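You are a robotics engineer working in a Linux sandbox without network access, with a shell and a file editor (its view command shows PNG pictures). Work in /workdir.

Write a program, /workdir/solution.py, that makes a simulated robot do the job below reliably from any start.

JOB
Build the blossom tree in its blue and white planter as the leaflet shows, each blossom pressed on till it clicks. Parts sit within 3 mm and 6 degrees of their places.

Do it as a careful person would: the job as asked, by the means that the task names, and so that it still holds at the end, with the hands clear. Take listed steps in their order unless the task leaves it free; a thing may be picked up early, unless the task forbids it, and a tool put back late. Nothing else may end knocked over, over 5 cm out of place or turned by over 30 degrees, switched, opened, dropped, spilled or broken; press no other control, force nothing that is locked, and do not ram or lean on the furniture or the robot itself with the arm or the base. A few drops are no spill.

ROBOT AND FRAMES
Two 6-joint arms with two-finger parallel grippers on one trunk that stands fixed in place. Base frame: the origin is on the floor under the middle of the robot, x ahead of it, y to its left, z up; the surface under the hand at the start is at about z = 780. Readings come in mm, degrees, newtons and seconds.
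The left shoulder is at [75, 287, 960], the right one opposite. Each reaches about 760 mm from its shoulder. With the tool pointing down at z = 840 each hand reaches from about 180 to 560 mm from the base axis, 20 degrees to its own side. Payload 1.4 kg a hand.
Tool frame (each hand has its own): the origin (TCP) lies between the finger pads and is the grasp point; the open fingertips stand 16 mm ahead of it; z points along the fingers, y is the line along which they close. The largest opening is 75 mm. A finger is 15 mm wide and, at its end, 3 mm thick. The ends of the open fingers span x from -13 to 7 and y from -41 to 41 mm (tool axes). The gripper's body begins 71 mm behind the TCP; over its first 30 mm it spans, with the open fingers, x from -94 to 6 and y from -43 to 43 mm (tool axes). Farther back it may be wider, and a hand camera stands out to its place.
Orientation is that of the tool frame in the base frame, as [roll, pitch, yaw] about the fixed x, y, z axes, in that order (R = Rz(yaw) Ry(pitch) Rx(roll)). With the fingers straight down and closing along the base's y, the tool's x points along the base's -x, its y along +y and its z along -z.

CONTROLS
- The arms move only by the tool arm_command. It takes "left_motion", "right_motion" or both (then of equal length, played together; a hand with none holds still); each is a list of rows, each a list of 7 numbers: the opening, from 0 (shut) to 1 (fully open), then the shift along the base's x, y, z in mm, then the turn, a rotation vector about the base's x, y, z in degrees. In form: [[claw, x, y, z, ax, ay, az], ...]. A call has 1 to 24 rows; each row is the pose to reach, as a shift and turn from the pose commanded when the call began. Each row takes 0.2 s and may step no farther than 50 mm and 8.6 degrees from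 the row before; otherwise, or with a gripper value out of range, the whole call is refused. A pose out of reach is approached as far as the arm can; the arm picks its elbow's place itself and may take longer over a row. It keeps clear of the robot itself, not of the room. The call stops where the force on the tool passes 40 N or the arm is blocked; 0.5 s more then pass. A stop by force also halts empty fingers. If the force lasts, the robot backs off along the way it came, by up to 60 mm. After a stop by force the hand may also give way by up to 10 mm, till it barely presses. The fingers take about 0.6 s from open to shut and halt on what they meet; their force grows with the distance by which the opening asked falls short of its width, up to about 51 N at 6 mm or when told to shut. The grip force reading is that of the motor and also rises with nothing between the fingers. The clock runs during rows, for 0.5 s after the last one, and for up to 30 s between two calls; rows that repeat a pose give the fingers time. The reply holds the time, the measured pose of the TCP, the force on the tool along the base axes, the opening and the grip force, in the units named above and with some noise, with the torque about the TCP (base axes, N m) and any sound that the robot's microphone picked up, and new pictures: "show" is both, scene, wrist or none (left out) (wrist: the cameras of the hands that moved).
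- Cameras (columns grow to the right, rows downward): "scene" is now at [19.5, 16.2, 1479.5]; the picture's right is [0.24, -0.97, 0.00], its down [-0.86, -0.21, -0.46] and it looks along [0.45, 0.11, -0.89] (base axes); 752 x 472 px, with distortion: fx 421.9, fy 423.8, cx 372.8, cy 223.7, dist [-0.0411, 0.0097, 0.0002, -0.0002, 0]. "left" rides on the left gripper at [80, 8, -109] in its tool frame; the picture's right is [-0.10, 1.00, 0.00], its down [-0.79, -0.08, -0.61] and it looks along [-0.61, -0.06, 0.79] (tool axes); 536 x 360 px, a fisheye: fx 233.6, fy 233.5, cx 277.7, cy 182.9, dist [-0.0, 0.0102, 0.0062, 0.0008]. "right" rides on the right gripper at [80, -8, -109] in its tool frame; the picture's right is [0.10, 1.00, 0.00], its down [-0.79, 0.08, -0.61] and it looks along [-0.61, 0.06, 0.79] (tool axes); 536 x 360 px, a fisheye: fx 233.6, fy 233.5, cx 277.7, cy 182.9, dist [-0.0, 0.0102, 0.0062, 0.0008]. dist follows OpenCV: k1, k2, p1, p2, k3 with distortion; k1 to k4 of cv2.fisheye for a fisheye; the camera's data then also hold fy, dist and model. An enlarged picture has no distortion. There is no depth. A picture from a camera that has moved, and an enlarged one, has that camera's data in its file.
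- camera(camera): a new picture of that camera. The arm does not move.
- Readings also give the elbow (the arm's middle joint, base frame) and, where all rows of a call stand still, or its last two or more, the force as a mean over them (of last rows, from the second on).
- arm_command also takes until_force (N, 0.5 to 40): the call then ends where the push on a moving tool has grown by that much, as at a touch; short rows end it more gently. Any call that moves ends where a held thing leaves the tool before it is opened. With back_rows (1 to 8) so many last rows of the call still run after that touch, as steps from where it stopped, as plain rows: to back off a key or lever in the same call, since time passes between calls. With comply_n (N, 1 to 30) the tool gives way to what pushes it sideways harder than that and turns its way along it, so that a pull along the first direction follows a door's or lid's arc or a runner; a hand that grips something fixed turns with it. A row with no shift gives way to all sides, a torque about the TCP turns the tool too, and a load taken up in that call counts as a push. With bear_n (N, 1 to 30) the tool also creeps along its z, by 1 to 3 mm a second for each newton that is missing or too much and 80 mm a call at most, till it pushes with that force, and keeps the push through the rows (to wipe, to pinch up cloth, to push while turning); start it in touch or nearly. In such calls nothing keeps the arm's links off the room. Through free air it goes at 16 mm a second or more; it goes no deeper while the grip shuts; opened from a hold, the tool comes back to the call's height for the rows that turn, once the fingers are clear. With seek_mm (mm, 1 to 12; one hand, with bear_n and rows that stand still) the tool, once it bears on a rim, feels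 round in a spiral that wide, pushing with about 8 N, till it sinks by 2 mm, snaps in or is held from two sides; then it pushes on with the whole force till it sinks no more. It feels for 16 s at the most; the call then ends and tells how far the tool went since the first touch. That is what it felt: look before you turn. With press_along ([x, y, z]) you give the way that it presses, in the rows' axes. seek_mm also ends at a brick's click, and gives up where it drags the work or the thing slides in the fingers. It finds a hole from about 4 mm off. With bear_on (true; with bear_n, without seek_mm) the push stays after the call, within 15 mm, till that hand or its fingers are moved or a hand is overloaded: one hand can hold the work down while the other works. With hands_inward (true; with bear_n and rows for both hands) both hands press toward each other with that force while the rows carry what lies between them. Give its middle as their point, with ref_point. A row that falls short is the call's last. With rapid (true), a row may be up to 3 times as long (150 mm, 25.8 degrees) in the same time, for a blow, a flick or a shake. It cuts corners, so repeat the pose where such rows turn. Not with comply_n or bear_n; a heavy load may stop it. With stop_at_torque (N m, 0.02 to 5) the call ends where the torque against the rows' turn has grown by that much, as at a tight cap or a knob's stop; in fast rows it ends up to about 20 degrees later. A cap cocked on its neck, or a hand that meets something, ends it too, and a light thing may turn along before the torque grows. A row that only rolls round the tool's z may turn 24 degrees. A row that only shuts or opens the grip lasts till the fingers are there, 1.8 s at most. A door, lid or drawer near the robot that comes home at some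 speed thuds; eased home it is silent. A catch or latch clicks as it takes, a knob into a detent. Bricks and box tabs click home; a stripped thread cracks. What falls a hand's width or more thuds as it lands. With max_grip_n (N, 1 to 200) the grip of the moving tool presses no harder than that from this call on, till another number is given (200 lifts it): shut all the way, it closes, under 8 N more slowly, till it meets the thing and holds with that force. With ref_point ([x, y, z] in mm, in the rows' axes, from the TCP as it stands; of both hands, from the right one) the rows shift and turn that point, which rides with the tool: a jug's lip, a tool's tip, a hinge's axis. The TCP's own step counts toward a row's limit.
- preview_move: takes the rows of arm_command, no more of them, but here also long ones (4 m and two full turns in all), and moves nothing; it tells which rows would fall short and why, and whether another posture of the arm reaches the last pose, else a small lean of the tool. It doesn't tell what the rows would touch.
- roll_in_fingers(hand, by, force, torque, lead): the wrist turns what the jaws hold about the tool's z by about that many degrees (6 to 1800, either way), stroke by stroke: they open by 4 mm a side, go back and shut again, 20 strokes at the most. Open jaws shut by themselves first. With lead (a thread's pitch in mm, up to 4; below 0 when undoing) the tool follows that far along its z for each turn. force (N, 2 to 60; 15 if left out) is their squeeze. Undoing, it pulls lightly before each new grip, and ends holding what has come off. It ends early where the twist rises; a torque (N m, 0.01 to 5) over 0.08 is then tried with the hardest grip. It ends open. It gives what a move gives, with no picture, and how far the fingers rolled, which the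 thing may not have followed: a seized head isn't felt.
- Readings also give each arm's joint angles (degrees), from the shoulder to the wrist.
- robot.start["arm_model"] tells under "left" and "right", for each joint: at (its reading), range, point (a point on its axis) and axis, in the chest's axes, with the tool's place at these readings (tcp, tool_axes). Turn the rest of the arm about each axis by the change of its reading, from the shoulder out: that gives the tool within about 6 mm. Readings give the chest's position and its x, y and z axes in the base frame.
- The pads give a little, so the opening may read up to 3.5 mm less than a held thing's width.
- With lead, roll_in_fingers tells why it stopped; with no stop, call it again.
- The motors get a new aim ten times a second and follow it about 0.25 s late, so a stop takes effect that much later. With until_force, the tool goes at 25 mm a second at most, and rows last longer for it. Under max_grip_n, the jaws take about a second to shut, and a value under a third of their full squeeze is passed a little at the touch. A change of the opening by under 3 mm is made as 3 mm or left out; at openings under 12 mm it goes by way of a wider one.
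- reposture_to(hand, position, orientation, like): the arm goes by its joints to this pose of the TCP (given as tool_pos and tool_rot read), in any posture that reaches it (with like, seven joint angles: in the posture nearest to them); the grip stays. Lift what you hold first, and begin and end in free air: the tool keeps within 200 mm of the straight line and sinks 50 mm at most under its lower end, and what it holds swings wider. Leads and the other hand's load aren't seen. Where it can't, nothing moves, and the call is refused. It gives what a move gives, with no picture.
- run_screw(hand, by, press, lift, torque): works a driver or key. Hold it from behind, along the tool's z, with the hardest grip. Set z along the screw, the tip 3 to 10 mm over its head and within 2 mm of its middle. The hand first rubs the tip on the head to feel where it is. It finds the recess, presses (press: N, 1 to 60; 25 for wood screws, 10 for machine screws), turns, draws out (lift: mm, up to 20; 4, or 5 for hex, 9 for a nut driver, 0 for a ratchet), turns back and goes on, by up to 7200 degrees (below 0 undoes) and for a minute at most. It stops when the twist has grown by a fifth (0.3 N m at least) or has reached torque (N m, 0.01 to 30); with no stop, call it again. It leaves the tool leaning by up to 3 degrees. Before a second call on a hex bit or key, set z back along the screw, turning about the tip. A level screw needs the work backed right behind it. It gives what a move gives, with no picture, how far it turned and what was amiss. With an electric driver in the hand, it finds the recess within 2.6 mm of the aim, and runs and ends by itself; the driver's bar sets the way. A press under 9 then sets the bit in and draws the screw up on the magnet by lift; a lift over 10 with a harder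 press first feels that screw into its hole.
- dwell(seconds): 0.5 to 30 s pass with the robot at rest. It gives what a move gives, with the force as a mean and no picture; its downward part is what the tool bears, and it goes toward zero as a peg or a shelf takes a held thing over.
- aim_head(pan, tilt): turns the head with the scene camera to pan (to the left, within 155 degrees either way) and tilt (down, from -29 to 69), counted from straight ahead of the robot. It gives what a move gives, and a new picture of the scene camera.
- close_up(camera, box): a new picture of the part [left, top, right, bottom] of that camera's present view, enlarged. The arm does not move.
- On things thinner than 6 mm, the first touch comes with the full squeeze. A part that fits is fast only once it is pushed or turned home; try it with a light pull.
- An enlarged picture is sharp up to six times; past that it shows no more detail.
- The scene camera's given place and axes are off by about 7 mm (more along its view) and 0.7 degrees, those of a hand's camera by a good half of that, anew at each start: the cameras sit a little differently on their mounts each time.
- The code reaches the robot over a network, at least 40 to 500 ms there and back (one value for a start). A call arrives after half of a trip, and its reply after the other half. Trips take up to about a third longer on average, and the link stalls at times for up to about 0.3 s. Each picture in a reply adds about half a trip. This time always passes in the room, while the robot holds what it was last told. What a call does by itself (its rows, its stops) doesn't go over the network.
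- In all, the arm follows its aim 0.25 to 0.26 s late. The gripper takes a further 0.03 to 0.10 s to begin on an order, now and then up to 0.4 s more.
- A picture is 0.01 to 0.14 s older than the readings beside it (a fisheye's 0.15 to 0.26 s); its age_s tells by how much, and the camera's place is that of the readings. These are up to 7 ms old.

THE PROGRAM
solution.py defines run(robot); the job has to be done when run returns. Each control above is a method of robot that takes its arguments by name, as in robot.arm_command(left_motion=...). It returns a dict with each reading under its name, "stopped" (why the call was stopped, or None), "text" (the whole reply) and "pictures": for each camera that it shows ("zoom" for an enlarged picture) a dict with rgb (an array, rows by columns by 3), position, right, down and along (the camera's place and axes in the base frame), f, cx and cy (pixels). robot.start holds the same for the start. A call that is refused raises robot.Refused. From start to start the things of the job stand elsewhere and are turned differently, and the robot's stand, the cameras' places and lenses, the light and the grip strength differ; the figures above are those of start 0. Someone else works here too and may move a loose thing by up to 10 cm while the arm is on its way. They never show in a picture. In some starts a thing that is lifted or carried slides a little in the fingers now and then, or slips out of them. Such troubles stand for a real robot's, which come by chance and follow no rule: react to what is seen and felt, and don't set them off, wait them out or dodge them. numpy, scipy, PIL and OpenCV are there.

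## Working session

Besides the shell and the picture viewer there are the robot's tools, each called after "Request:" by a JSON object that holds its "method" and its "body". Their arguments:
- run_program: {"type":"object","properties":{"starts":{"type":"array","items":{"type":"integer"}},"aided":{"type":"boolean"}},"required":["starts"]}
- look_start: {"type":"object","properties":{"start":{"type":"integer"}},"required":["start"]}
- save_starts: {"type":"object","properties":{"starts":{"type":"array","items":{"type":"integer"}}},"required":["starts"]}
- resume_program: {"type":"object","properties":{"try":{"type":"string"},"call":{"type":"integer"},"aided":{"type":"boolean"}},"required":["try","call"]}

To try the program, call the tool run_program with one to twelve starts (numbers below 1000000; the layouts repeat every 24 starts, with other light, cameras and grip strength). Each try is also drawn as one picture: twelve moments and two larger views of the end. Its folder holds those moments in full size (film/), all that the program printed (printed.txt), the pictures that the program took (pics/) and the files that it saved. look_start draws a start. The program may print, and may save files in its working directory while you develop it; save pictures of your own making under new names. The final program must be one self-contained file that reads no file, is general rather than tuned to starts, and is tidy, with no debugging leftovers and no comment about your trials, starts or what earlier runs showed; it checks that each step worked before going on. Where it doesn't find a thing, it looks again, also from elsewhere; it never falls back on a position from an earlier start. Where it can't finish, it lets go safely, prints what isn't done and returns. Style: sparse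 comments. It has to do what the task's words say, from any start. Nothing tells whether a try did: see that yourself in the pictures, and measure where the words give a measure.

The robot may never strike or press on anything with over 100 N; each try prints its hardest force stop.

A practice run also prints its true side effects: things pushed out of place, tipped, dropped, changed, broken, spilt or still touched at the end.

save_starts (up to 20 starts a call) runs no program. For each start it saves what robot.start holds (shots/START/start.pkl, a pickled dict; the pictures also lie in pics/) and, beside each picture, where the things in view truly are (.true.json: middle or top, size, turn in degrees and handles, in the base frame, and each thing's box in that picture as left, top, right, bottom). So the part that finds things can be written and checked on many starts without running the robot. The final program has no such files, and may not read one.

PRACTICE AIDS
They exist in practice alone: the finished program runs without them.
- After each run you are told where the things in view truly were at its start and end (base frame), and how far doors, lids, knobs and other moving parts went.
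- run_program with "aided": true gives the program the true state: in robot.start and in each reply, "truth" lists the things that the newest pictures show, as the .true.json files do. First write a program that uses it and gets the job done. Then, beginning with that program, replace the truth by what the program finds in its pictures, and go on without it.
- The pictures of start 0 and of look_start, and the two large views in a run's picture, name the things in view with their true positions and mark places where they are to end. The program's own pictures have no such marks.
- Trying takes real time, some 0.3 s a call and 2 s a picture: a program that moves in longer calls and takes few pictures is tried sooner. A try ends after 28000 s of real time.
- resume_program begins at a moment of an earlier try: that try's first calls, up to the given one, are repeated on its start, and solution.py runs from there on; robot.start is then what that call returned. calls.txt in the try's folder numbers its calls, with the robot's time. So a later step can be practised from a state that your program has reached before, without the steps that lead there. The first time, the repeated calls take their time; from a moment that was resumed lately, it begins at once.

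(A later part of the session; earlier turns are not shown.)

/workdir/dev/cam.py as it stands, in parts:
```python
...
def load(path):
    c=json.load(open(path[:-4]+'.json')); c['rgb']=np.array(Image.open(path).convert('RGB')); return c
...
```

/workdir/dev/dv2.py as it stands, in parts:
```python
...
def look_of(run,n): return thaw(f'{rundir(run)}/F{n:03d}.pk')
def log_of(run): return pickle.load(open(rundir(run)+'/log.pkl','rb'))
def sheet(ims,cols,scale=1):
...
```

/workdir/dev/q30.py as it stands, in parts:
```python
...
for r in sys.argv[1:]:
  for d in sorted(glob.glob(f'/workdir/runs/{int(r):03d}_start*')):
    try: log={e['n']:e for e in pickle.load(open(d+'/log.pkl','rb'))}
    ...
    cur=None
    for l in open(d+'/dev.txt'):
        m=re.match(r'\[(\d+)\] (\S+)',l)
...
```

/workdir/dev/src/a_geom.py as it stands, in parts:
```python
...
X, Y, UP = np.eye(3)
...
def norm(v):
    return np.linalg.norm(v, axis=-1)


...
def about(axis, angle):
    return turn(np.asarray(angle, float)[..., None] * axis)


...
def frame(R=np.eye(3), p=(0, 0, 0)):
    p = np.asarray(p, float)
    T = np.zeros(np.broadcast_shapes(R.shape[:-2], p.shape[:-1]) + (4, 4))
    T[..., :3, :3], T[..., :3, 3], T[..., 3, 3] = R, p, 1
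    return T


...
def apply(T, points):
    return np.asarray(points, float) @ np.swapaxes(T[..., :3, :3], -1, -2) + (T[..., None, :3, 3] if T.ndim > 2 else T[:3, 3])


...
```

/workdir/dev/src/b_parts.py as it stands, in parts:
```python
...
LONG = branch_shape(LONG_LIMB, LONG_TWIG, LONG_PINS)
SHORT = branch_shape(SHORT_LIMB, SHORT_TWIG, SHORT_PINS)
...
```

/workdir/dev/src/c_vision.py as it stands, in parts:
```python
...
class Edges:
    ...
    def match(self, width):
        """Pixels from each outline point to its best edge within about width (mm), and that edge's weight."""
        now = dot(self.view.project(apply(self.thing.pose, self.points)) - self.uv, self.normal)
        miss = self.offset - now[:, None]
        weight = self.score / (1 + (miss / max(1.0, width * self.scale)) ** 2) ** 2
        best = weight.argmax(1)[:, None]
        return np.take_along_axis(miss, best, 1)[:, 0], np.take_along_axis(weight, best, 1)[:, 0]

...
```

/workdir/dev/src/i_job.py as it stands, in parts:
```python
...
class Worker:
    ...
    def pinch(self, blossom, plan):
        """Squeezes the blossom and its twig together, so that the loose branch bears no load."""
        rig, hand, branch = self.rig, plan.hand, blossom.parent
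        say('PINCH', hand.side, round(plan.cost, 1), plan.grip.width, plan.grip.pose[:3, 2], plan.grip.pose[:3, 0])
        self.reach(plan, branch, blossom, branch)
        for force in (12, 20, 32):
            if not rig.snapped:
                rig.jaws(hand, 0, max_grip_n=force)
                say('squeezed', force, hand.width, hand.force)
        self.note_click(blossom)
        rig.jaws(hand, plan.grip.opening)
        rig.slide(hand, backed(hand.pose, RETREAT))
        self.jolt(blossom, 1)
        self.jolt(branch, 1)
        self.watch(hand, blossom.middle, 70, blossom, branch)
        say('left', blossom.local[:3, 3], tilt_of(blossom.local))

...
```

Request:
{"method": "run_program", "body": {"starts": [72,73,74,75,76,77,78,79,80,81,82,83], "aided": false}}

```text
start 72: the program ran to its end; ended at 1121 s after 537 calls; force stops 0; side effects: none; picture: runs/046_start72/film.png
truly, at the start (base frame, mm): planter middle [404.0, 40.0, 806.0], turned -91.0 degrees; moss plate middle [279.0, 18.0, 801.0], turned -99.0 degrees; tree trunk middle [418.0, 352.0, 878.0], turned -106.0 degrees; lucky envelope middle [387.0, 245.0, 846.0], turned -106.0 degrees; long branch middle [330.0, 435.0, 837.0], turned -106.0 degrees; short branch middle [289.0, 317.0, 831.0], turned -106.0 degrees; blossom middle [429.0, -125.0, 790.0], turned 97.0 degrees; blossom middle [274.0, -110.0, 790.0], turned -65.0 degrees; blossom middle [328.0, -301.0, 791.0], turned 144.0 degrees; blossom middle [228.0, -270.0, 790.0], turned 151.0 degrees; blossom middle [353.0, -130.0, 790.0], turned -105.0 degrees; blossom middle [305.0, -198.0, 798.0], turned 153.0 degrees; blossom board middle [365.0, -229.0, 786.0], turned -90.0 degrees; blossom tree leaflet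 middle [335.0, -555.0, 913.0], turned -94.0 degrees; bead pouch middle [545.0, -280.0, 787.0], turned -90.0 degrees; bead pouch middle [545.0, -375.0, 787.0], turned -90.0 degrees
truly, at the end (base frame, mm): planter middle [404.0, 40.0, 806.0], turned -91.0 degrees; moss plate middle [404.0, 40.0, 847.0], turned -91.0 degrees; tree trunk middle [405.0, 56.0, 894.0], turned -91.0 degrees; lucky envelope middle [377.0, -1.0, 846.0], turned -91.0 degrees; long branch middle [396.0, 147.0, 909.0], turned -91.0 degrees; short branch middle [389.0, -23.0, 930.0], turned -91.0 degrees; blossom middle [405.0, -50.0, 961.0], turned 127.0 degrees; blossom middle [369.0, -9.0, 961.0], turned -21.0 degrees; blossom middle [404.0, 37.0, 984.0], turned -163.0 degrees; blossom middle [405.0, 83.0, 966.0], turned 54.0 degrees; blossom middle [383.0, 140.0, 947.0], turned -91.0 degrees; blossom middle [404.0, 185.0, 933.0], turned -92.0 degrees; blossom tree leaflet middle [335.0, -555.0, 913.0], turned -94.0 degrees; branch rack middle [363.0, 357.0, 804.0], turned -106.0 degrees; blossom board middle [365.0, -229.0, 786.0], turned -90.0 degrees; bead pouch middle [545.0, -375.0, 787.0], turned -90.0 degrees
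The blossom tree is built.

start 73: the program ran to its end; ended at 1218 s after 644 calls; force stops 0; side effects: none; picture: runs/046_start73/film.png
truly, at the start (base frame, mm): planter middle [525.0, 1.0, 806.0], turned -96.0 degrees; moss plate middle [379.0, 59.0, 801.0], turned -73.0 degrees; tree trunk middle [499.0, 330.0, 878.0], turned -102.0 degrees; lucky envelope middle [477.0, 221.0, 846.0], turned -102.0 degrees; long branch middle [404.0, 405.0, 837.0], turned -102.0 degrees; short branch middle [373.0, 284.0, 831.0], turned -102.0 degrees; blossom middle [386.0, -88.0, 790.0], turned 91.0 degrees; blossom middle [406.0, -296.0, 798.0], turned 59.0 degrees; blossom middle [332.0, -315.0, 790.0], turned -179.0 degrees; blossom middle [495.0, -147.0, 790.0], turned 35.0 degrees; blossom middle [361.0, -141.0, 790.0], turned 99.0 degrees; blossom middle [513.0, -257.0, 798.0], turned 177.0 degrees; blossom board middle [461.0, -251.0, 786.0], turned -90.0 degrees; branch rack middle [443.0, 330.0, 804.0], turned -102.0 degrees; parcel middle [645.0, -80.0, 810.0], turned -90.0 degrees; parcel middle [645.0, 60.0, 805.0], turned -90.0 degrees
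truly, at the end (base frame, mm): planter middle [525.0, 1.0, 806.0], turned -96.0 degrees; moss plate middle [524.0, 1.0, 847.0], turned -96.0 degrees; tree trunk middle [526.0, 17.0, 894.0], turned -98.0 degrees; lucky envelope middle [493.0, -37.0, 846.0], turned -96.0 degrees; long branch middle [529.0, 108.0, 909.0], turned -98.0 degrees; short branch middle [500.0, -59.0, 930.0], turned -98.0 degrees; blossom middle [515.0, 103.0, 947.0], turned 117.0 degrees; blossom middle [523.0, -2.0, 984.0], turned 119.0 degrees; blossom middle [530.0, 43.0, 966.0], turned -170.0 degrees; blossom middle [513.0, -88.0, 961.0], turned 47.0 degrees; blossom middle [541.0, 145.0, 933.0], turned -170.0 degrees; blossom middle [483.0, -44.0, 961.0], turned -175.0 degrees; blossom tree leaflet middle [456.0, -561.0, 913.0], turned -89.0 degrees; branch rack middle [443.0, 330.0, 804.0], turned -102.0 degrees; blossom board middle [461.0, -251.0, 786.0], turned -90.0 degrees; ink pad middle [480.0, 560.0, 788.0], turned -90.0 degrees
The blossom tree is built.

start 74: the program ran to its end; ended at 1101 s after 567 calls; force stops 0; side effects: none; picture: runs/046_start74/film.png
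truly, at the start (base frame, mm): planter middle [406.0, 18.0, 806.0], turned -92.0 degrees; moss plate middle [267.0, 43.0, 801.0], turned -111.0 degrees; tree trunk middle [374.0, 339.0, 878.0], turned -90.0 degrees; lucky envelope middle [373.0, 228.0, 846.0], turned -90.0 degrees; long branch middle [266.0, 395.0, 837.0], turned -90.0 degrees; short branch middle [259.0, 271.0, 831.0], turned -90.0 degrees; blossom middle [301.0, -72.0, 790.0], turned 12.0 degrees; blossom middle [228.0, -266.0, 790.0], turned 21.0 degrees; blossom middle [245.0, -128.0, 790.0], turned 177.0 degrees; blossom middle [234.0, -73.0, 790.0], turned 76.0 degrees; blossom middle [393.0, -116.0, 790.0], turned 146.0 degrees; blossom middle [369.0, -253.0, 798.0], turned 127.0 degrees; blossom board middle [349.0, -220.0, 786.0], turned -86.0 degrees; branch rack middle [319.0, 329.0, 804.0], turned -90.0 degrees; blossom tree leaflet middle [331.0, -527.0, 913.0], turned -90.0 degrees; bead pouch middle [545.0, -280.0, 787.0], turned -90.0 degrees
truly, at the end (base frame, mm): planter middle [406.0, 18.0, 806.0], turned -92.0 degrees; moss plate middle [406.0, 18.0, 847.0], turned -92.0 degrees; tree trunk middle [407.0, 34.0, 894.0], turned -90.0 degrees; lucky envelope middle [378.0, -24.0, 846.0], turned -92.0 degrees; long branch middle [398.0, 125.0, 909.0], turned -90.0 degrees; short branch middle [392.0, -45.0, 930.0], turned -90.0 degrees; blossom middle [406.0, 163.0, 933.0], turned -18.0 degrees; blossom middle [407.0, 15.0, 984.0], turned -18.0 degrees; blossom middle [372.0, -32.0, 961.0], turned 123.0 degrees; blossom middle [385.0, 118.0, 947.0], turned 125.0 degrees; blossom middle [407.0, 61.0, 966.0], turned 125.0 degrees; blossom middle [408.0, -72.0, 961.0], turned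 126.0 degrees; blossom tree leaflet middle [331.0, -527.0, 913.0], turned -90.0 degrees; branch rack middle [319.0, 329.0, 804.0], turned -90.0 degrees; bead pouch middle [545.0, -375.0, 787.0], turned -90.0 degrees; blossom board middle [349.0, -220.0, 786.0], turned -86.0 degrees
The blossom tree is built.

start 75: the program ran to its end; ended at 1590 s after 707 calls; force stops 0; side effects: none; picture: runs/046_start75/film.png
truly, at the start (base frame, mm): planter middle [560.0, -8.0, 806.0], turned -96.0 degrees; moss plate middle [424.0, -25.0, 801.0], turned -85.0 degrees; tree trunk middle [601.0, 343.0, 878.0], turned -91.0 degrees; lucky envelope middle [598.0, 232.0, 846.0], turned -91.0 degrees; long branch middle [494.0, 401.0, 837.0], turned -91.0 degrees; short branch middle [485.0, 276.0, 831.0], turned -91.0 degrees; blossom middle [540.0, -311.0, 798.0], turned -145.0 degrees; blossom middle [394.0, -313.0, 798.0], turned 103.0 degrees; blossom middle [425.0, -248.0, 798.0], turned 144.0 degrees; blossom middle [498.0, -240.0, 798.0], turned -129.0 degrees; blossom middle [551.0, -213.0, 798.0], turned -129.0 degrees; blossom middle [436.0, -151.0, 790.0], turned 170.0 degrees; blossom tree leaflet middle [499.0, -591.0, 913.0], turned -94.0 degrees; thank-you card middle [410.0, 600.0, 780.0], turned -90.0 degrees; ink pad middle [530.0, 560.0, 788.0], turned -90.0 degrees; branch rack middle [545.0, 333.0, 804.0], turned -91.0 degrees
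truly, at the end (base frame, mm): planter middle [560.0, -8.0, 806.0], turned -96.0 degrees; moss plate middle [559.0, -7.0, 847.0], turned -96.0 degrees; tree trunk middle [561.0, 8.0, 894.0], turned -97.0 degrees; lucky envelope middle [528.0, -47.0, 846.0], turned -97.0 degrees; long branch middle [562.0, 100.0, 909.0], turned -97.0 degrees; short branch middle [537.0, -68.0, 930.0], turned -97.0 degrees; blossom middle [559.0, -11.0, 984.0], turned -97.0 degrees; blossom middle [550.0, -97.0, 961.0], turned 122.0 degrees; blossom middle [574.0, 137.0, 933.0], turned 118.0 degrees; blossom middle [564.0, 35.0, 966.0], turned -97.0 degrees; blossom middle [519.0, -53.0, 961.0], turned -104.0 degrees; blossom middle [548.0, 94.0, 947.0], turned -169.0 degrees; blossom tree leaflet middle [499.0, -591.0, 913.0], turned -94.0 degrees; blossom board middle [478.0, -276.0, 786.0], turned -81.0 degrees; branch rack middle [546.0, 333.0, 804.0], turned -91.0 degrees; thank-you card middle [410.0, 600.0, 780.0], turned -90.0 degrees
Setback: the planter is not where it was expected.
Setback: the trunk is not where it was expected.
The blossom tree is built.

start 76: the program ran to its end; ended at 1023 s after 543 calls; force stops 0; side effects: none; picture: runs/046_start76/film.png
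truly, at the start (base frame, mm): planter middle [410.0, -31.0, 806.0], turned -101.0 degrees; moss plate middle [284.0, -44.0, 801.0], turned -92.0 degrees; tree trunk middle [412.0, 249.0, 878.0], turned -85.0 degrees; lucky envelope middle [421.0, 139.0, 846.0], turned -85.0 degrees; long branch middle [299.0, 295.0, 837.0], turned -85.0 degrees; short branch middle [304.0, 170.0, 831.0], turned -85.0 degrees; blossom middle [307.0, 63.0, 790.0], turned -4.0 degrees; blossom middle [328.0, -170.0, 790.0], turned -108.0 degrees; blossom middle [437.0, -313.0, 798.0], turned 57.0 degrees; blossom middle [218.0, -314.0, 790.0], turned 104.0 degrees; blossom middle [276.0, -277.0, 798.0], turned -178.0 degrees; blossom middle [393.0, -161.0, 790.0], turned 138.0 degrees; blossom board middle [361.0, -268.0, 786.0], turned -89.0 degrees; branch rack middle [358.0, 233.0, 804.0], turned -85.0 degrees; parcel middle [545.0, -210.0, 815.0], turned -90.0 degrees; parcel middle [545.0, -80.0, 810.0], turned -90.0 degrees
truly, at the end (base frame, mm): planter middle [410.0, -31.0, 806.0], turned -101.0 degrees; moss plate middle [409.0, -30.0, 847.0], turned -101.0 degrees; tree trunk middle [413.0, -15.0, 894.0], turned -101.0 degrees; lucky envelope middle [376.0, -66.0, 846.0], turned -101.0 degrees; long branch middle [421.0, 76.0, 910.0], turned -101.0 degrees; short branch middle [383.0, -90.0, 930.0], turned -101.0 degrees; blossom middle [367.0, -73.0, 961.0], turned -28.0 degrees; blossom middle [407.0, 72.0, 947.0], turned -102.0 degrees; blossom middle [418.0, 11.0, 966.0], turned 116.0 degrees; blossom middle [409.0, -34.0, 984.0], turned -29.0 degrees; blossom middle [394.0, -119.0, 961.0], turned -172.0 degrees; blossom middle [435.0, 112.0, 934.0], turned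 -101.0 degrees; blossom tree leaflet middle [335.0, -578.0, 913.0], turned -95.0 degrees; ink pad middle [380.0, 560.0, 788.0], turned -90.0 degrees; blossom board middle [361.0, -268.0, 786.0], turned -89.0 degrees; branch rack middle [358.0, 234.0, 804.0], turned -85.0 degrees
The blossom tree is built.

start 77: the program ran to its end; ended at 1458 s after 718 calls; force stops 0; side effects: none; picture: runs/046_start77/film.png
truly, at the start (base frame, mm): planter middle [412.0, 16.0, 806.0], turned 73.0 degrees; moss plate middle [268.0, -32.0, 801.0], turned -81.0 degrees; tree trunk middle [427.0, 325.0, 878.0], turned -100.0 degrees; lucky envelope middle [408.0, 216.0, 846.0], turned -100.0 degrees; long branch middle [329.0, 398.0, 837.0], turned -100.0 degrees; short branch middle [303.0, 276.0, 831.0], turned -100.0 degrees; blossom middle [324.0, -265.0, 798.0], turned 5.0 degrees; blossom middle [371.0, -134.0, 790.0], turned 125.0 degrees; blossom middle [398.0, -289.0, 798.0], turned 88.0 degrees; blossom middle [435.0, -128.0, 790.0], turned -133.0 degrees; blossom middle [226.0, -272.0, 790.0], turned 4.0 degrees; blossom middle [276.0, -150.0, 790.0], turned 121.0 degrees; blossom board middle [345.0, -255.0, 786.0], turned -90.0 degrees; parcel middle [545.0, -210.0, 815.0], turned -90.0 degrees; parcel middle [545.0, -80.0, 810.0], turned -90.0 degrees; branch rack middle [371.0, 324.0, 804.0], turned -100.0 degrees
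truly, at the end (base frame, mm): planter middle [412.0, 16.0, 806.0], turned 73.0 degrees; moss plate middle [412.0, 16.0, 847.0], turned 73.0 degrees; tree trunk middle [407.0, 1.0, 894.0], turned 73.0 degrees; lucky envelope middle [450.0, 48.0, 846.0], turned 73.0 degrees; long branch middle [389.0, -89.0, 909.0], turned 73.0 degrees; short branch middle [444.0, 72.0, 930.0], turned 73.0 degrees; blossom middle [371.0, -123.0, 933.0], turned 1.0 degrees; blossom middle [399.0, -25.0, 966.0], turned 145.0 degrees; blossom middle [404.0, -86.0, 947.0], turned 75.0 degrees; blossom middle [459.0, 54.0, 961.0], turned -4.0 degrees; blossom middle [413.0, 19.0, 984.0], turned 73.0 degrees; blossom middle [436.0, 102.0, 961.0], turned -144.0 degrees; blossom tree leaflet middle [346.0, -586.0, 913.0], turned -84.0 degrees; branch rack middle [371.0, 323.0, 804.0], turned -100.0 degrees; ink pad middle [380.0, 560.0, 788.0], turned -90.0 degrees; blossom board middle [345.0, -255.0, 786.0], turned -90.0 degrees
truly, parts that move: label printer print key slides from 0 (shut) to 3 (open) mm: -0 at the start, -0 to -0 on the way, -0 at the end
Setback: the blossom does not go into its place.
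The blossom tree is built.

start 78: the program ran to its end; ended at 1212 s after 539 calls; force stops 0; side effects: none; picture: runs/046_start78/film.png
truly, at the start (base frame, mm): planter middle [422.0, -23.0, 806.0], turned -87.0 degrees; moss plate middle [285.0, -72.0, 801.0], turned -98.0 degrees; tree trunk middle [403.0, 331.0, 878.0], turned -96.0 degrees; lucky envelope middle [391.0, 220.0, 846.0], turned -96.0 degrees; long branch middle [302.0, 397.0, 837.0], turned -96.0 degrees; short branch middle [282.0, 274.0, 831.0], turned -96.0 degrees; blossom middle [417.0, 129.0, 790.0], turned 22.0 degrees; blossom middle [235.0, -303.0, 790.0], turned 85.0 degrees; blossom middle [409.0, -155.0, 790.0], turned -15.0 degrees; blossom middle [391.0, -214.0, 798.0], turned 72.0 degrees; blossom middle [470.0, -219.0, 790.0], turned 166.0 degrees; blossom middle [293.0, -229.0, 798.0], turned -50.0 degrees; blossom board middle [345.0, -255.0, 786.0], turned -90.0 degrees; blossom tree leaflet middle [334.0, -547.0, 913.0], turned -89.0 degrees; parcel middle [545.0, -210.0, 815.0], turned -90.0 degrees; bead pouch middle [545.0, -330.0, 787.0], turned -90.0 degrees
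truly, at the end (base frame, mm): planter middle [422.0, -23.0, 806.0], turned -87.0 degrees; moss plate middle [421.0, -23.0, 847.0], turned -87.0 degrees; tree trunk middle [421.0, -7.0, 894.0], turned -85.0 degrees; lucky envelope middle [398.0, -67.0, 846.0], turned -87.0 degrees; long branch middle [404.0, 83.0, 909.0], turned -85.0 degrees; short branch middle [412.0, -87.0, 930.0], turned -85.0 degrees; blossom middle [391.0, 74.0, 947.0], turned 58.0 degrees; blossom middle [422.0, -26.0, 984.0], turned -85.0 degrees; blossom middle [431.0, -112.0, 961.0], turned 57.0 degrees; blossom middle [392.0, -75.0, 961.0], turned 57.0 degrees; blossom middle [419.0, 19.0, 966.0], turned -158.0 degrees; blossom middle [408.0, 121.0, 933.0], turned 57.0 degrees; blossom tree leaflet middle [334.0, -547.0, 913.0], turned -89.0 degrees; branch rack middle [347.0, 326.0, 804.0], turned -96.0 degrees; ink pad middle [380.0, 560.0, 788.0], turned -90.0 degrees; blossom board middle [346.0, -259.0, 786.0], turned -89.0 degrees
Setback: the left hand does not get to the blossom.
The blossom tree is built.

start 79: the program ran to its end; ended at 1357 s after 784 calls; force stops 0; side effects: none; picture: runs/046_start79/film.png
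truly, at the start (base frame, mm): planter middle [519.0, -6.0, 806.0], turned -95.0 degrees; moss plate middle [382.0, -15.0, 801.0], turned -80.0 degrees; tree trunk middle [514.0, 324.0, 878.0], turned -82.0 degrees; lucky envelope middle [529.0, 214.0, 846.0], turned -82.0 degrees; long branch middle [399.0, 364.0, 837.0], turned -82.0 degrees; short branch middle [410.0, 239.0, 831.0], turned -82.0 degrees; blossom middle [492.0, -211.0, 798.0], turned 89.0 degrees; blossom middle [368.0, -263.0, 798.0], turned -133.0 degrees; blossom middle [507.0, -308.0, 798.0], turned 127.0 degrees; blossom middle [448.0, -304.0, 798.0], turned -116.0 degrees; blossom middle [492.0, -166.0, 790.0], turned -88.0 degrees; blossom middle [348.0, -126.0, 790.0], turned 55.0 degrees; blossom board middle [445.0, -274.0, 786.0], turned -84.0 degrees; branch rack middle [461.0, 306.0, 804.0], turned -82.0 degrees; parcel middle [645.0, -210.0, 815.0], turned -90.0 degrees; blossom tree leaflet middle [427.0, -587.0, 913.0], turned -90.0 degrees
truly, at the end (base frame, mm): planter middle [519.0, -6.0, 806.0], turned -95.0 degrees; moss plate middle [518.0, -5.0, 847.0], turned -95.0 degrees; tree trunk middle [520.0, 10.0, 894.0], turned -96.0 degrees; lucky envelope middle [489.0, -46.0, 846.0], turned -95.0 degrees; long branch middle [520.0, 102.0, 909.0], turned -96.0 degrees; short branch middle [498.0, -67.0, 930.0], turned -96.0 degrees; blossom middle [518.0, -9.0, 984.0], turned 120.0 degrees; blossom middle [531.0, 139.0, 933.0], turned -168.0 degrees; blossom middle [511.0, -95.0, 961.0], turned -166.0 degrees; blossom middle [480.0, -52.0, 961.0], turned -97.0 degrees; blossom middle [523.0, 37.0, 966.0], turned -96.0 degrees; blossom middle [506.0, 96.0, 947.0],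 turned 123.0 degrees; blossom tree leaflet middle [427.0, -587.0, 913.0], turned -90.0 degrees; branch rack middle [461.0, 306.0, 804.0], turned -82.0 degrees; blossom board middle [445.0, -274.0, 786.0], turned -84.0 degrees; ink pad middle [480.0, 560.0, 788.0], turned -90.0 degrees
Setback: the moss plate does not go into its place.
The blossom tree is built.

start 80: the program ran to its end; ended at 1268 s after 615 calls; force stops 0; side effects: none; picture: runs/046_start80/film.png
truly, at the start (base frame, mm): planter middle [455.0, -21.0, 806.0], turned -100.0 degrees; moss plate middle [317.0, -61.0, 801.0], turned -96.0 degrees; tree trunk middle [475.0, 308.0, 878.0], turned -99.0 degrees; lucky envelope middle [458.0, 198.0, 846.0], turned -99.0 degrees; long branch middle [377.0, 379.0, 837.0], turned -99.0 degrees; short branch middle [352.0, 257.0, 831.0], turned -99.0 degrees; blossom middle [272.0, 120.0, 790.0], turned -106.0 degrees; blossom middle [268.0, -243.0, 790.0], turned -174.0 degrees; blossom middle [274.0, -188.0, 790.0], turned 160.0 degrees; blossom middle [490.0, -152.0, 790.0], turned 71.0 degrees; blossom middle [289.0, -293.0, 791.0], turned 148.0 degrees; blossom middle [415.0, -255.0, 798.0], turned 29.0 degrees; branch rack middle [419.0, 306.0, 804.0], turned -99.0 degrees; blossom board middle [395.0, -255.0, 786.0], turned -90.0 degrees; parcel middle [595.0, 60.0, 805.0], turned -90.0 degrees; parcel middle [595.0, -80.0, 810.0], turned -90.0 degrees
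truly, at the end (base frame, mm): planter middle [455.0, -21.0, 806.0], turned -100.0 degrees; moss plate middle [454.0, -21.0, 847.0], turned -100.0 degrees; tree trunk middle [458.0, -6.0, 894.0], turned -100.0 degrees; lucky envelope middle [421.0, -58.0, 846.0], turned -100.0 degrees; long branch middle [464.0, 85.0, 909.0], turned -100.0 degrees; short branch middle [429.0, -81.0, 930.0], turned -100.0 degrees; blossom middle [478.0, 122.0, 933.0], turned 42.0 degrees; blossom middle [441.0, -110.0, 961.0], turned 116.0 degrees; blossom middle [450.0, 81.0, 947.0], turned -173.0 degrees; blossom middle [462.0, 21.0, 966.0], turned 43.0 degrees; blossom middle [454.0, -25.0, 984.0], turned 43.0 degrees; blossom middle [412.0, -64.0, 961.0], turned 41.0 degrees; blossom tree leaflet middle [369.0, -545.0, 913.0], turned -90.0 degrees; branch rack middle [419.0, 306.0, 804.0], turned -99.0 degrees; ink pad middle [430.0, 560.0, 788.0], turned -90.0 degrees; blossom board middle [395.0, -255.0, 786.0], turned -90.0 degrees
The blossom tree is built.

start 81: the program ran to its end; ended at 1049 s after 529 calls; force stops 0; side effects: none; picture: runs/046_start81/film.png
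truly, at the start (base frame, mm): planter middle [410.0, -26.0, 806.0], turned -97.0 degrees; moss plate middle [284.0, 19.0, 801.0], turned -91.0 degrees; tree trunk middle [431.0, 313.0, 878.0], turned -101.0 degrees; lucky envelope middle [410.0, 204.0, 846.0], turned -101.0 degrees; long branch middle [334.0, 387.0, 837.0], turned -101.0 degrees; short branch middle [306.0, 266.0, 831.0], turned -101.0 degrees; blossom middle [225.0, -219.0, 790.0], turned -150.0 degrees; blossom middle [364.0, -253.0, 798.0], turned -66.0 degrees; blossom middle [436.0, -292.0, 798.0], turned 63.0 degrees; blossom middle [397.0, -152.0, 790.0], turned -61.0 degrees; blossom middle [223.0, -114.0, 790.0], turned 154.0 degrees; blossom middle [313.0, -157.0, 790.0], turned 90.0 degrees; blossom board middle [358.0, -270.0, 786.0], turned -90.0 degrees; parcel middle [545.0, -210.0, 815.0], turned -90.0 degrees; branch rack middle [375.0, 312.0, 804.0], turned -101.0 degrees; parcel middle [545.0, 60.0, 805.0], turned -90.0 degrees
truly, at the end (base frame, mm): planter middle [410.0, -26.0, 806.0], turned -97.0 degrees; moss plate middle [409.0, -25.0, 847.0], turned -97.0 degrees; tree trunk middle [412.0, -10.0, 894.0], turned -97.0 degrees; lucky envelope middle [378.0, -64.0, 846.0], turned -97.0 degrees; long branch middle [413.0, 82.0, 909.0], turned -97.0 degrees; short branch middle [387.0, -86.0, 930.0], turned -97.0 degrees; blossom middle [415.0, 17.0, 966.0], turned 47.0 degrees; blossom middle [369.0, -70.0, 961.0], turned -26.0 degrees; blossom middle [425.0, 119.0, 933.0], turned 118.0 degrees; blossom middle [400.0, -115.0, 961.0], turned -97.0 degrees; blossom middle [409.0, -29.0, 984.0], turned 119.0 degrees; blossom middle [399.0, 76.0, 947.0], turned 118.0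 degrees; blossom tree leaflet middle [334.0, -581.0, 913.0], turned -91.0 degrees; branch rack middle [375.0, 312.0, 804.0], turned -101.0 degrees; blossom board middle [358.0, -270.0, 786.0], turned -90.0 degrees; ink pad middle [380.0, 560.0, 788.0], turned -90.0 degrees
Setback: the blossom is not where it was expected.
The blossom tree is built.

start 82: the program ran to its end; ended at 1203 s after 567 calls; force stops 0; side effects: none; picture: runs/046_start82/film.png
truly, at the start (base frame, mm): planter middle [445.0, 62.0, 806.0], turned 94.0 degrees; moss plate middle [325.0, 113.0, 801.0], turned 88.0 degrees; tree trunk middle [477.0, 347.0, 878.0], turned -91.0 degrees; lucky envelope middle [475.0, 236.0, 846.0], turned -91.0 degrees; long branch middle [369.0, 404.0, 837.0], turned -91.0 degrees; short branch middle [362.0, 279.0, 831.0], turned -91.0 degrees; blossom middle [465.0, -59.0, 790.0], turned -164.0 degrees; blossom middle [385.0, -243.0, 798.0], turned 65.0 degrees; blossom middle [403.0, -98.0, 790.0], turned 101.0 degrees; blossom middle [258.0, -181.0, 790.0], turned -40.0 degrees; blossom middle [469.0, -117.0, 790.0], turned -178.0 degrees; blossom middle [473.0, -256.0, 798.0], turned 138.0 degrees; blossom board middle [395.0, -205.0, 786.0], turned -90.0 degrees; thank-you card middle [310.0, 650.0, 780.0], turned -90.0 degrees; ink pad middle [430.0, 610.0, 788.0], turned -90.0 degrees; branch rack middle [422.0, 337.0, 804.0], turned -91.0 degrees
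truly, at the end (base frame, mm): planter middle [445.0, 62.0, 806.0], turned 94.0 degrees; moss plate middle [445.0, 63.0, 847.0], turned 94.0 degrees; tree trunk middle [446.0, 46.0, 894.0], turned 96.0 degrees; lucky envelope middle [468.0, 106.0, 846.0], turned -86.0 degrees; long branch middle [465.0, -43.0, 909.0], turned 96.0 degrees; short branch middle [452.0, 126.0, 930.0], turned 96.0 degrees; blossom middle [462.0, -82.0, 933.0], turned 168.0 degrees; blossom middle [478.0, -35.0, 947.0], turned 97.0 degrees; blossom middle [473.0, 115.0, 961.0], turned 167.0 degrees; blossom middle [432.0, 151.0, 961.0], turned 24.0 degrees; blossom middle [443.0, 65.0, 984.0], turned -120.0 degrees; blossom middle [449.0, 19.0, 966.0], turned 168.0 degrees; blossom tree leaflet middle [399.0, -515.0, 913.0], turned -86.0 degrees; branch rack middle [422.0, 337.0, 804.0], turned -91.0 degrees; ink pad middle [430.0, 610.0, 788.0], turned -90.0 degrees; blossom board middle [395.0, -205.0, 786.0], turned -90.0 degrees
The blossom tree is built.

start 83: the program ran to its end; ended at 1182 s after 582 calls; force stops 0; side effects: none; picture: runs/046_start83/film.png
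truly, at the start (base frame, mm): planter middle [532.0, 93.0, 806.0], turned -90.0 degrees; moss plate middle [403.0, 120.0, 801.0], turned -103.0 degrees; tree trunk middle [498.0, 365.0, 878.0], turned -101.0 degrees; lucky envelope middle [477.0, 256.0, 846.0], turned -101.0 degrees; long branch middle [402.0, 439.0, 837.0], turned -101.0 degrees; short branch middle [373.0, 318.0, 831.0], turned -101.0 degrees; blossom middle [386.0, -194.0, 798.0], turned -50.0 degrees; blossom middle [352.0, -24.0, 790.0], turned -78.0 degrees; blossom middle [333.0, -148.0, 790.0], turned 97.0 degrees; blossom middle [506.0, -149.0, 798.0], turned 68.0 degrees; blossom middle [573.0, -112.0, 790.0], turned 72.0 degrees; blossom middle [433.0, -44.0, 790.0], turned -41.0 degrees; blossom board middle [445.0, -155.0, 786.0], turned -90.0 degrees; branch rack middle [442.0, 364.0, 804.0], turned -101.0 degrees; thank-you card middle [360.0, 700.0, 780.0], turned -90.0 degrees; ink pad middle [479.0, 660.0, 788.0], turned -90.0 degrees
truly, at the end (base frame, mm): planter middle [532.0, 93.0, 806.0], turned -90.0 degrees; moss plate middle [531.0, 93.0, 847.0], turned -90.0 degrees; tree trunk middle [532.0, 109.0, 894.0], turned -90.0 degrees; lucky envelope middle [505.0, 51.0, 846.0], turned -90.0 degrees; long branch middle [521.0, 200.0, 909.0], turned -90.0 degrees; short branch middle [517.0, 30.0, 930.0], turned -90.0 degrees; blossom middle [534.0, 3.0, 961.0], turned -15.0 degrees; blossom middle [508.0, 193.0, 947.0], turned -18.0 degrees; blossom middle [528.0, 238.0, 933.0], turned -164.0 degrees; blossom middle [532.0, 136.0, 966.0], turned 126.0 degrees; blossom middle [532.0, 90.0, 984.0], turned 55.0 degrees; blossom middle [498.0, 43.0, 961.0], turned -19.0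 degrees; blossom tree leaflet middle [442.0, -461.0, 913.0], turned -83.0 degrees; branch rack middle [442.0, 364.0, 804.0], turned -101.0 degrees; ink pad middle [479.0, 660.0, 788.0], turned -90.0 degrees; blossom board middle [445.0, -155.0, 786.0], turned -90.0 degrees
Setback: the planter is not where it was expected.
Setback: the planter is not where it was expected.
The blossom tree is built.
```

```bash
cd /workdir; cp solution.py dev/old/final_046.py; ls runs/046_start75 runs/046_start75/film; tail -c 600 runs/046_start75/printed.txt
```

```text
runs/046_start75:
calls.txt
film
film.png
pics
printed.txt
solution.py

runs/046_start75/film:
00_0s.png
01_51s.png
02_88s.png
03_145s.png
04_239s.png
05_375s.png
06_515s.png
07_717s.png
08_896s.png
09_1103s.png
10_1289s.png
11_1590s.png
Setback: the planter is not where it was expected.
Setback: the trunk is not where it was expected.
The blossom tree is built.
```

View /workdir/runs/046_start75/film.png

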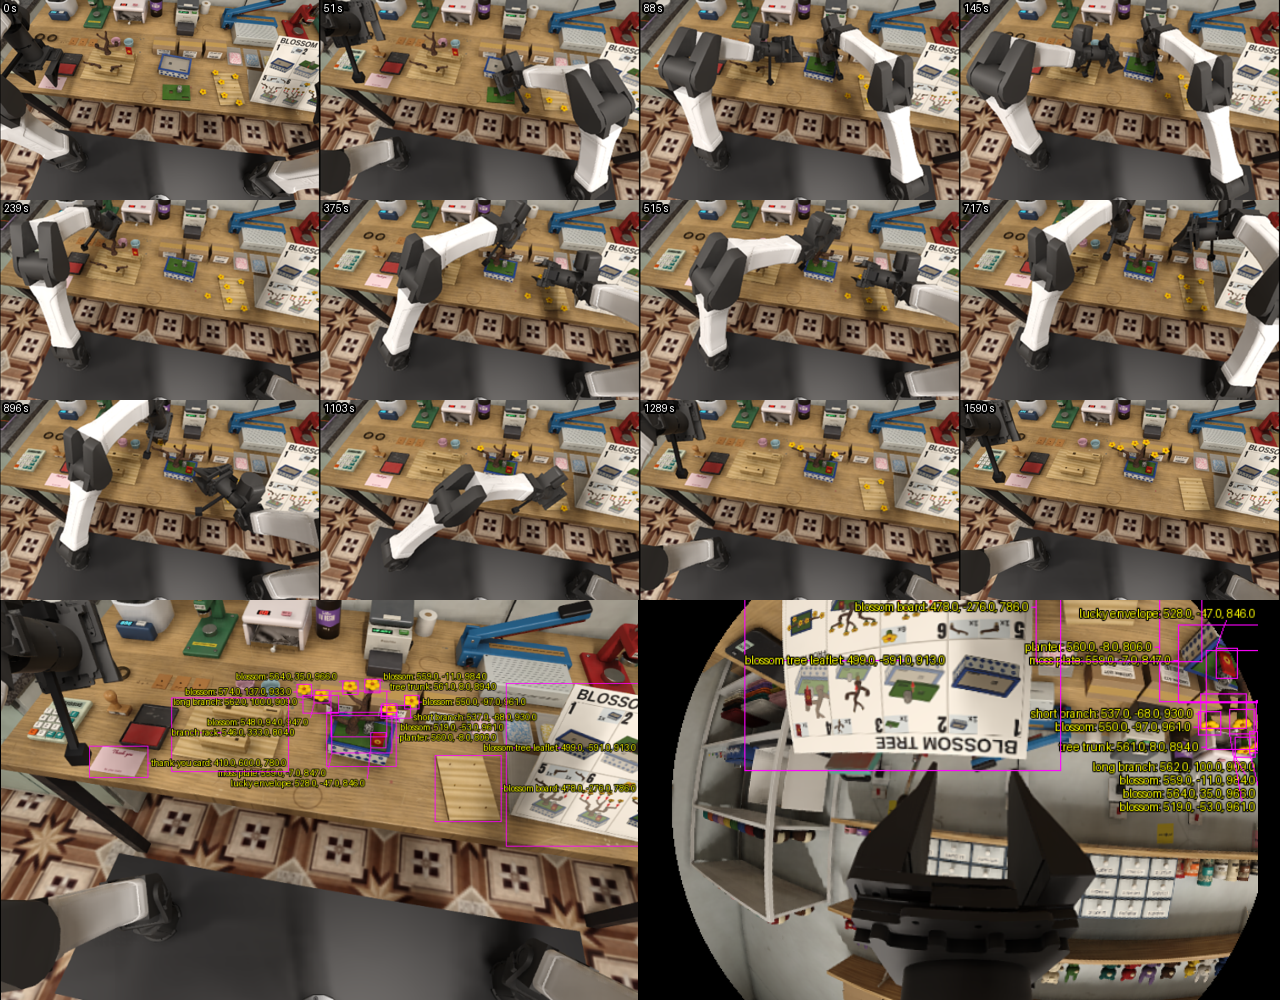

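```bash
cd /workdir/dev; cat > q31.py <<'E'
from dv2 import *
import re
# true yaw of each blossom relative to its branch: before release, after release, before squeeze, after pinch
def tr(e):
    T=e.get('truth') or []; return T['things'] if isinstance(T,dict) else T
for r in sys.argv[1:]:
  for d in sorted(glob.glob(f'/workdir/runs/{int(r):03d}_start*')):
    if not os.path.exists(d+'/log.pkl'): continue
    L={e['n']:e for e in pickle.load(open(d+'/log.pkl','rb'))}
    lines=[l for l in open(d+'/dev.txt') if re.match(r'\[\d+\] (PLAN|PINCH|left|seen|squeezed|grasp err|press)',l)]
    out=[]
    for i,l in enumerate(lines):
        if ' PINCH ' not in l or ' left [' not in lines[i-1]: continue
        n0=int(l[1:l.index(']')]); j=next((j for j in range(i,len(lines)) if ' left [' in lines[j]),None)
        if j is None or len(re.findall(r'-?\d+\.\d*',lines[j]))!=4: continue
        n1=int(lines[j][1:lines[j].index(']')]); loc=[float(x) for x in re.findall(r'-?\d+\.\d*',lines[j])][:3]
        pin={(-26,-20):'L1',(8,-32):'S1',(-72,0):'L0',(48,4):'S0'}; k=min(pin,key=lambda p:np.hypot(p[0]-loc[0],p[1]-loc[1]))
        def yaw(n):
            T=tr(L[n]); br=[t for t in T if t['name']==('long branch' if pin[k][0]=='L' else 'short branch')]
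            if not br: return None
            s=LONG if pin[k][0]=='L' else SHORT
            P=apply(frame(about(UP,br[0]['yaw']),br[0]['centre'])@frame(p=-s.middle),(*k,loc[2]+10))
            B=[t for t in T if t['name']=='blossom' and norm(np.array(t['centre'])-P)<14]
            return int((B[0]['yaw']-br[0]['yaw']+36)%72-36) if B else None
        def last(a,b):
            for n in range(b,a,-1):
                if n in L and (y:=yaw(n)) is not None: return y
        ns=next((int(x[1:x.index(']')]) for x in lines[i-1::-1] if ' seen ' in x),n0)
        nq=next((int(x[1:x.index(']')]) for x in lines[i:j] if 'squeezed' in x),n1)
        out.append('%s%s %s>%s(%s)>%s>%s'%(pin[k],l.split()[2][0],last(ns-5,ns),last(n0-3,n0),lines[i-1].replace(']','').split()[-1],last(n0,nq-1),last(nq,n1)))
    print(d[14:],' | '.join(out))
E
python3 q31.py 37 38 41
```

```text
037_start24 L1r 0>0(-0.34)>0>-4 | S1l 0>0(0.63)>0>0 | L0r 0>-1(-0.98)>-1>-3 | S0r 0>3(2.23)>3>3
037_start25 L1l -1>-1(-1.61)>-1>-1 | S1l -1>-3(-2.51)>-3>-3 | L0l 1>0(-0.47)>0>14 | L0r 1>14(0.6239377611412882)>14>14 | S0r 0>2(1.45)>2>1
037_start26 L1r 1>0(0.08)>0>0 | S1l -1>-1(-1.64)>-1>-4 | L0r 0>0(0.41)>0>-3 | S0r 1>1(0.62)>1>1
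037_start27 L1r 0>-2(-2.86)>-2>-2 | S1l 0>0(-0.71)>0>-1 | L0l 0>-1(-0.65)>-1>-1 | S0r 0>3(2.21)>3>2
037_start29 L1r 0>1(0.3)>1>2 | S1l 0>-2(-2.18)>-2>-4 | L0l 0>0(0.65)>0>1 | S0l 0>-1(-0.81)>-1>0
037_start32 L1l 0>-2(-1.74)>-2>0 | S1l -1>-2(-1.45)>-2>-3 | L0l 0>0(-0.65)>0>0 | S0r 0>0(0.8)>0>0
037_start34 S1l 0>0(-0.32)>0>-1 | L0r -1>0(-0.01)>0>0 | S0r -1>-1(-0.94)>-1>-1
037_start38 L1r 0>1(0.5)>1>1 | S1r 0>1(1.18)>1>1 | L0r 0>0(0.78)>0>1 | S0r 0>1(0.59)>1>0
037_start39 L1r 0>4(3.45)>4>4 | S1l 0>-1(-1.06)>-1>-1 | L0r 0>3(2.53)>3>3 | S0l -1>-1(0.57)>-1>0
037_start43 L1r 0>1(0.82)>1>2 | S1l -1>-1(-1.71)>-1>-2 | L0l 0>-1(-0.8)>-1>0 | S0r 0>1(0.71)>1>1
037_start45 
037_start46 L1r -1>-2(-1.03)>-2>-2 | S1r 0>0(-0.09)>0>-1 | L0r 0>0(0.12)>0>-4 | S0r 0>0(-0.11)>0>-1
038_start48 L1r 0>0(-0.22)>0>-1 | S1l 0>1(0.72)>1>-4 | L0r 0>-1(-0.46)>-1>-2 | S0r 0>2(1.81)>2>2
038_start49 L1l -1>-1(-1.5)>-1>-1 | S1l 1>1(0.85)>1>0 | L0l 1>2(2.4)>2>2 | S0r 0>2(1.62)>2>1
038_start50 L1r 0>1(1.06)>1>0 | S1l 0>-1(-1.38)>-1>-3 | L0r 0>-1(-0.65)>-1>-2 | S0r 0>0(0.88)>0>2
038_start51 L1r 1>-1(-0.97)>-1>-1 | S1l 0>0(-0.25)>0>-1 | L0l 0>-1(-1.28)>-1>-2 | S0r -1>2(2.13)>2>2
038_start52 L1l -1>0(-0.23)>0>1 | S1l 0>-3(-2.14)>-3>-7 | L0r 0>-1(-0.68)>-1>0 | S0r 0>0(0.75)>0>1
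038_start53 L1r 0>0(-0.01)>0>1 | S1l -2>0(0.93)>0>-1 | L0l -1>0(-0.51)>0>-1 | S0l 0>-1(-1.)>-1>-1
038_start54 
038_start55 L1l 0>1(0.57)>1>2 | S1l 0>0(-0.35)>0>-1 | L0l 0>-2(-0.97)>-2>-3 | S0r 0>3(1.68)>3>3
038_start56 L1l 0>-1(-0.12)>-1>0 | S1l -2>-3(-2.59)>-3>-3 | L0l 0>-1(-0.96)>-1>-2 | S0r 1>2(2.09)>2>3
038_start57 L1r 1>1(0.51)>1>-1 | S1l 0>0(-0.02)>0>-2 | L0r -1>-1(-0.09)>-1>0 | S0r 1>2(1.42)>2>1
038_start58 
038_start59 L1l 0>0(-0.15)>0>-4 | S1l 0>0(0.23)>0>0 | L0l 0>-1(-0.61)>-1>1 | S0r -1>1(1.11)>1>2
041_start60 S1l 0>-1(-0.48)>-1>0 | L0l 0>3(2.89)>3>3 | S0l 0>0(0.25)>0>0
041_start61 L1r 1>0(-0.85)>0>-1 | S1l -1>-2(-1.51)>-2>-3 | L0r 0>0(-0.32)>0>0 | S0r 0>2(1.78)>2>2
041_start62 L1r 0>1(0.07)>1>-1 | S1r 0>1(0.84)>1>0 | L0r -1>0(0.46)>0>0 | S0r 0>0(0.26)>0>-1
041_start63 S1l 0>-1(-1.13)>-1>-2 | L0r -1>0(-0.43)>0>0 | S0l 0>0(0.44)>0>-1
041_start64 L1l 1>1(0.85)>1>2 | S1l 1>0(-0.3)>0>-2 | L0l 0>0(-0.)>0>0 | S0r 0>-1(-0.51)>-1>-1
041_start65 L1r 0>0(0.34)>0>0 | S1l 0>-1(-1.47)>-1>-2 | L0r 0>0(0.35)>0>0 | S0r 0>1(1.4)>1>1
041_start66 L1r 0>0(-0.11)>0>0 | S1r 0>0(-0.44)>0>0 | L0r 0>0(0.33)>0>0 | S0r 0>-1(-0.56)>-1>0
041_start67 L1r 0>0(0.75)>0>0 | S1l -1>-2(-2.2)>-2>-4 | L0l 0>0(-0.03)>0>1 | S0r -1>0(0.77)>0>0
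041_start68 L1r 0>0(-0.31)>0>-1 | S1r -1>-2(-2.19)>-2>-1 | L0r -1>0(0.27)>0>0 | S0r 0>1(0.59)>1>0
041_start69 L1l -1>-2(-1.96)>-2>-1 | S1l 0>-9(-8.6)>-9>-10 | L0l 0>-1(-0.92)>-1>-1 | S0r 1>2(2.03)>2>2
041_start70 L1r 0>0(0.66)>0>1 | S1r -1>1(1.17)>1>0 | L0r -1>-1(-0.64)>-1>0 | S0r 0>0(0.67)>0>0
041_start71 L1r 0>-3(-2.93)>-3>-2 | S1l -1>-1(-1.1)>-1>-5 | L0l -1>-1(-0.55)>-1>-1 | S0r 0>-1(-0.84)>-1>-1
```

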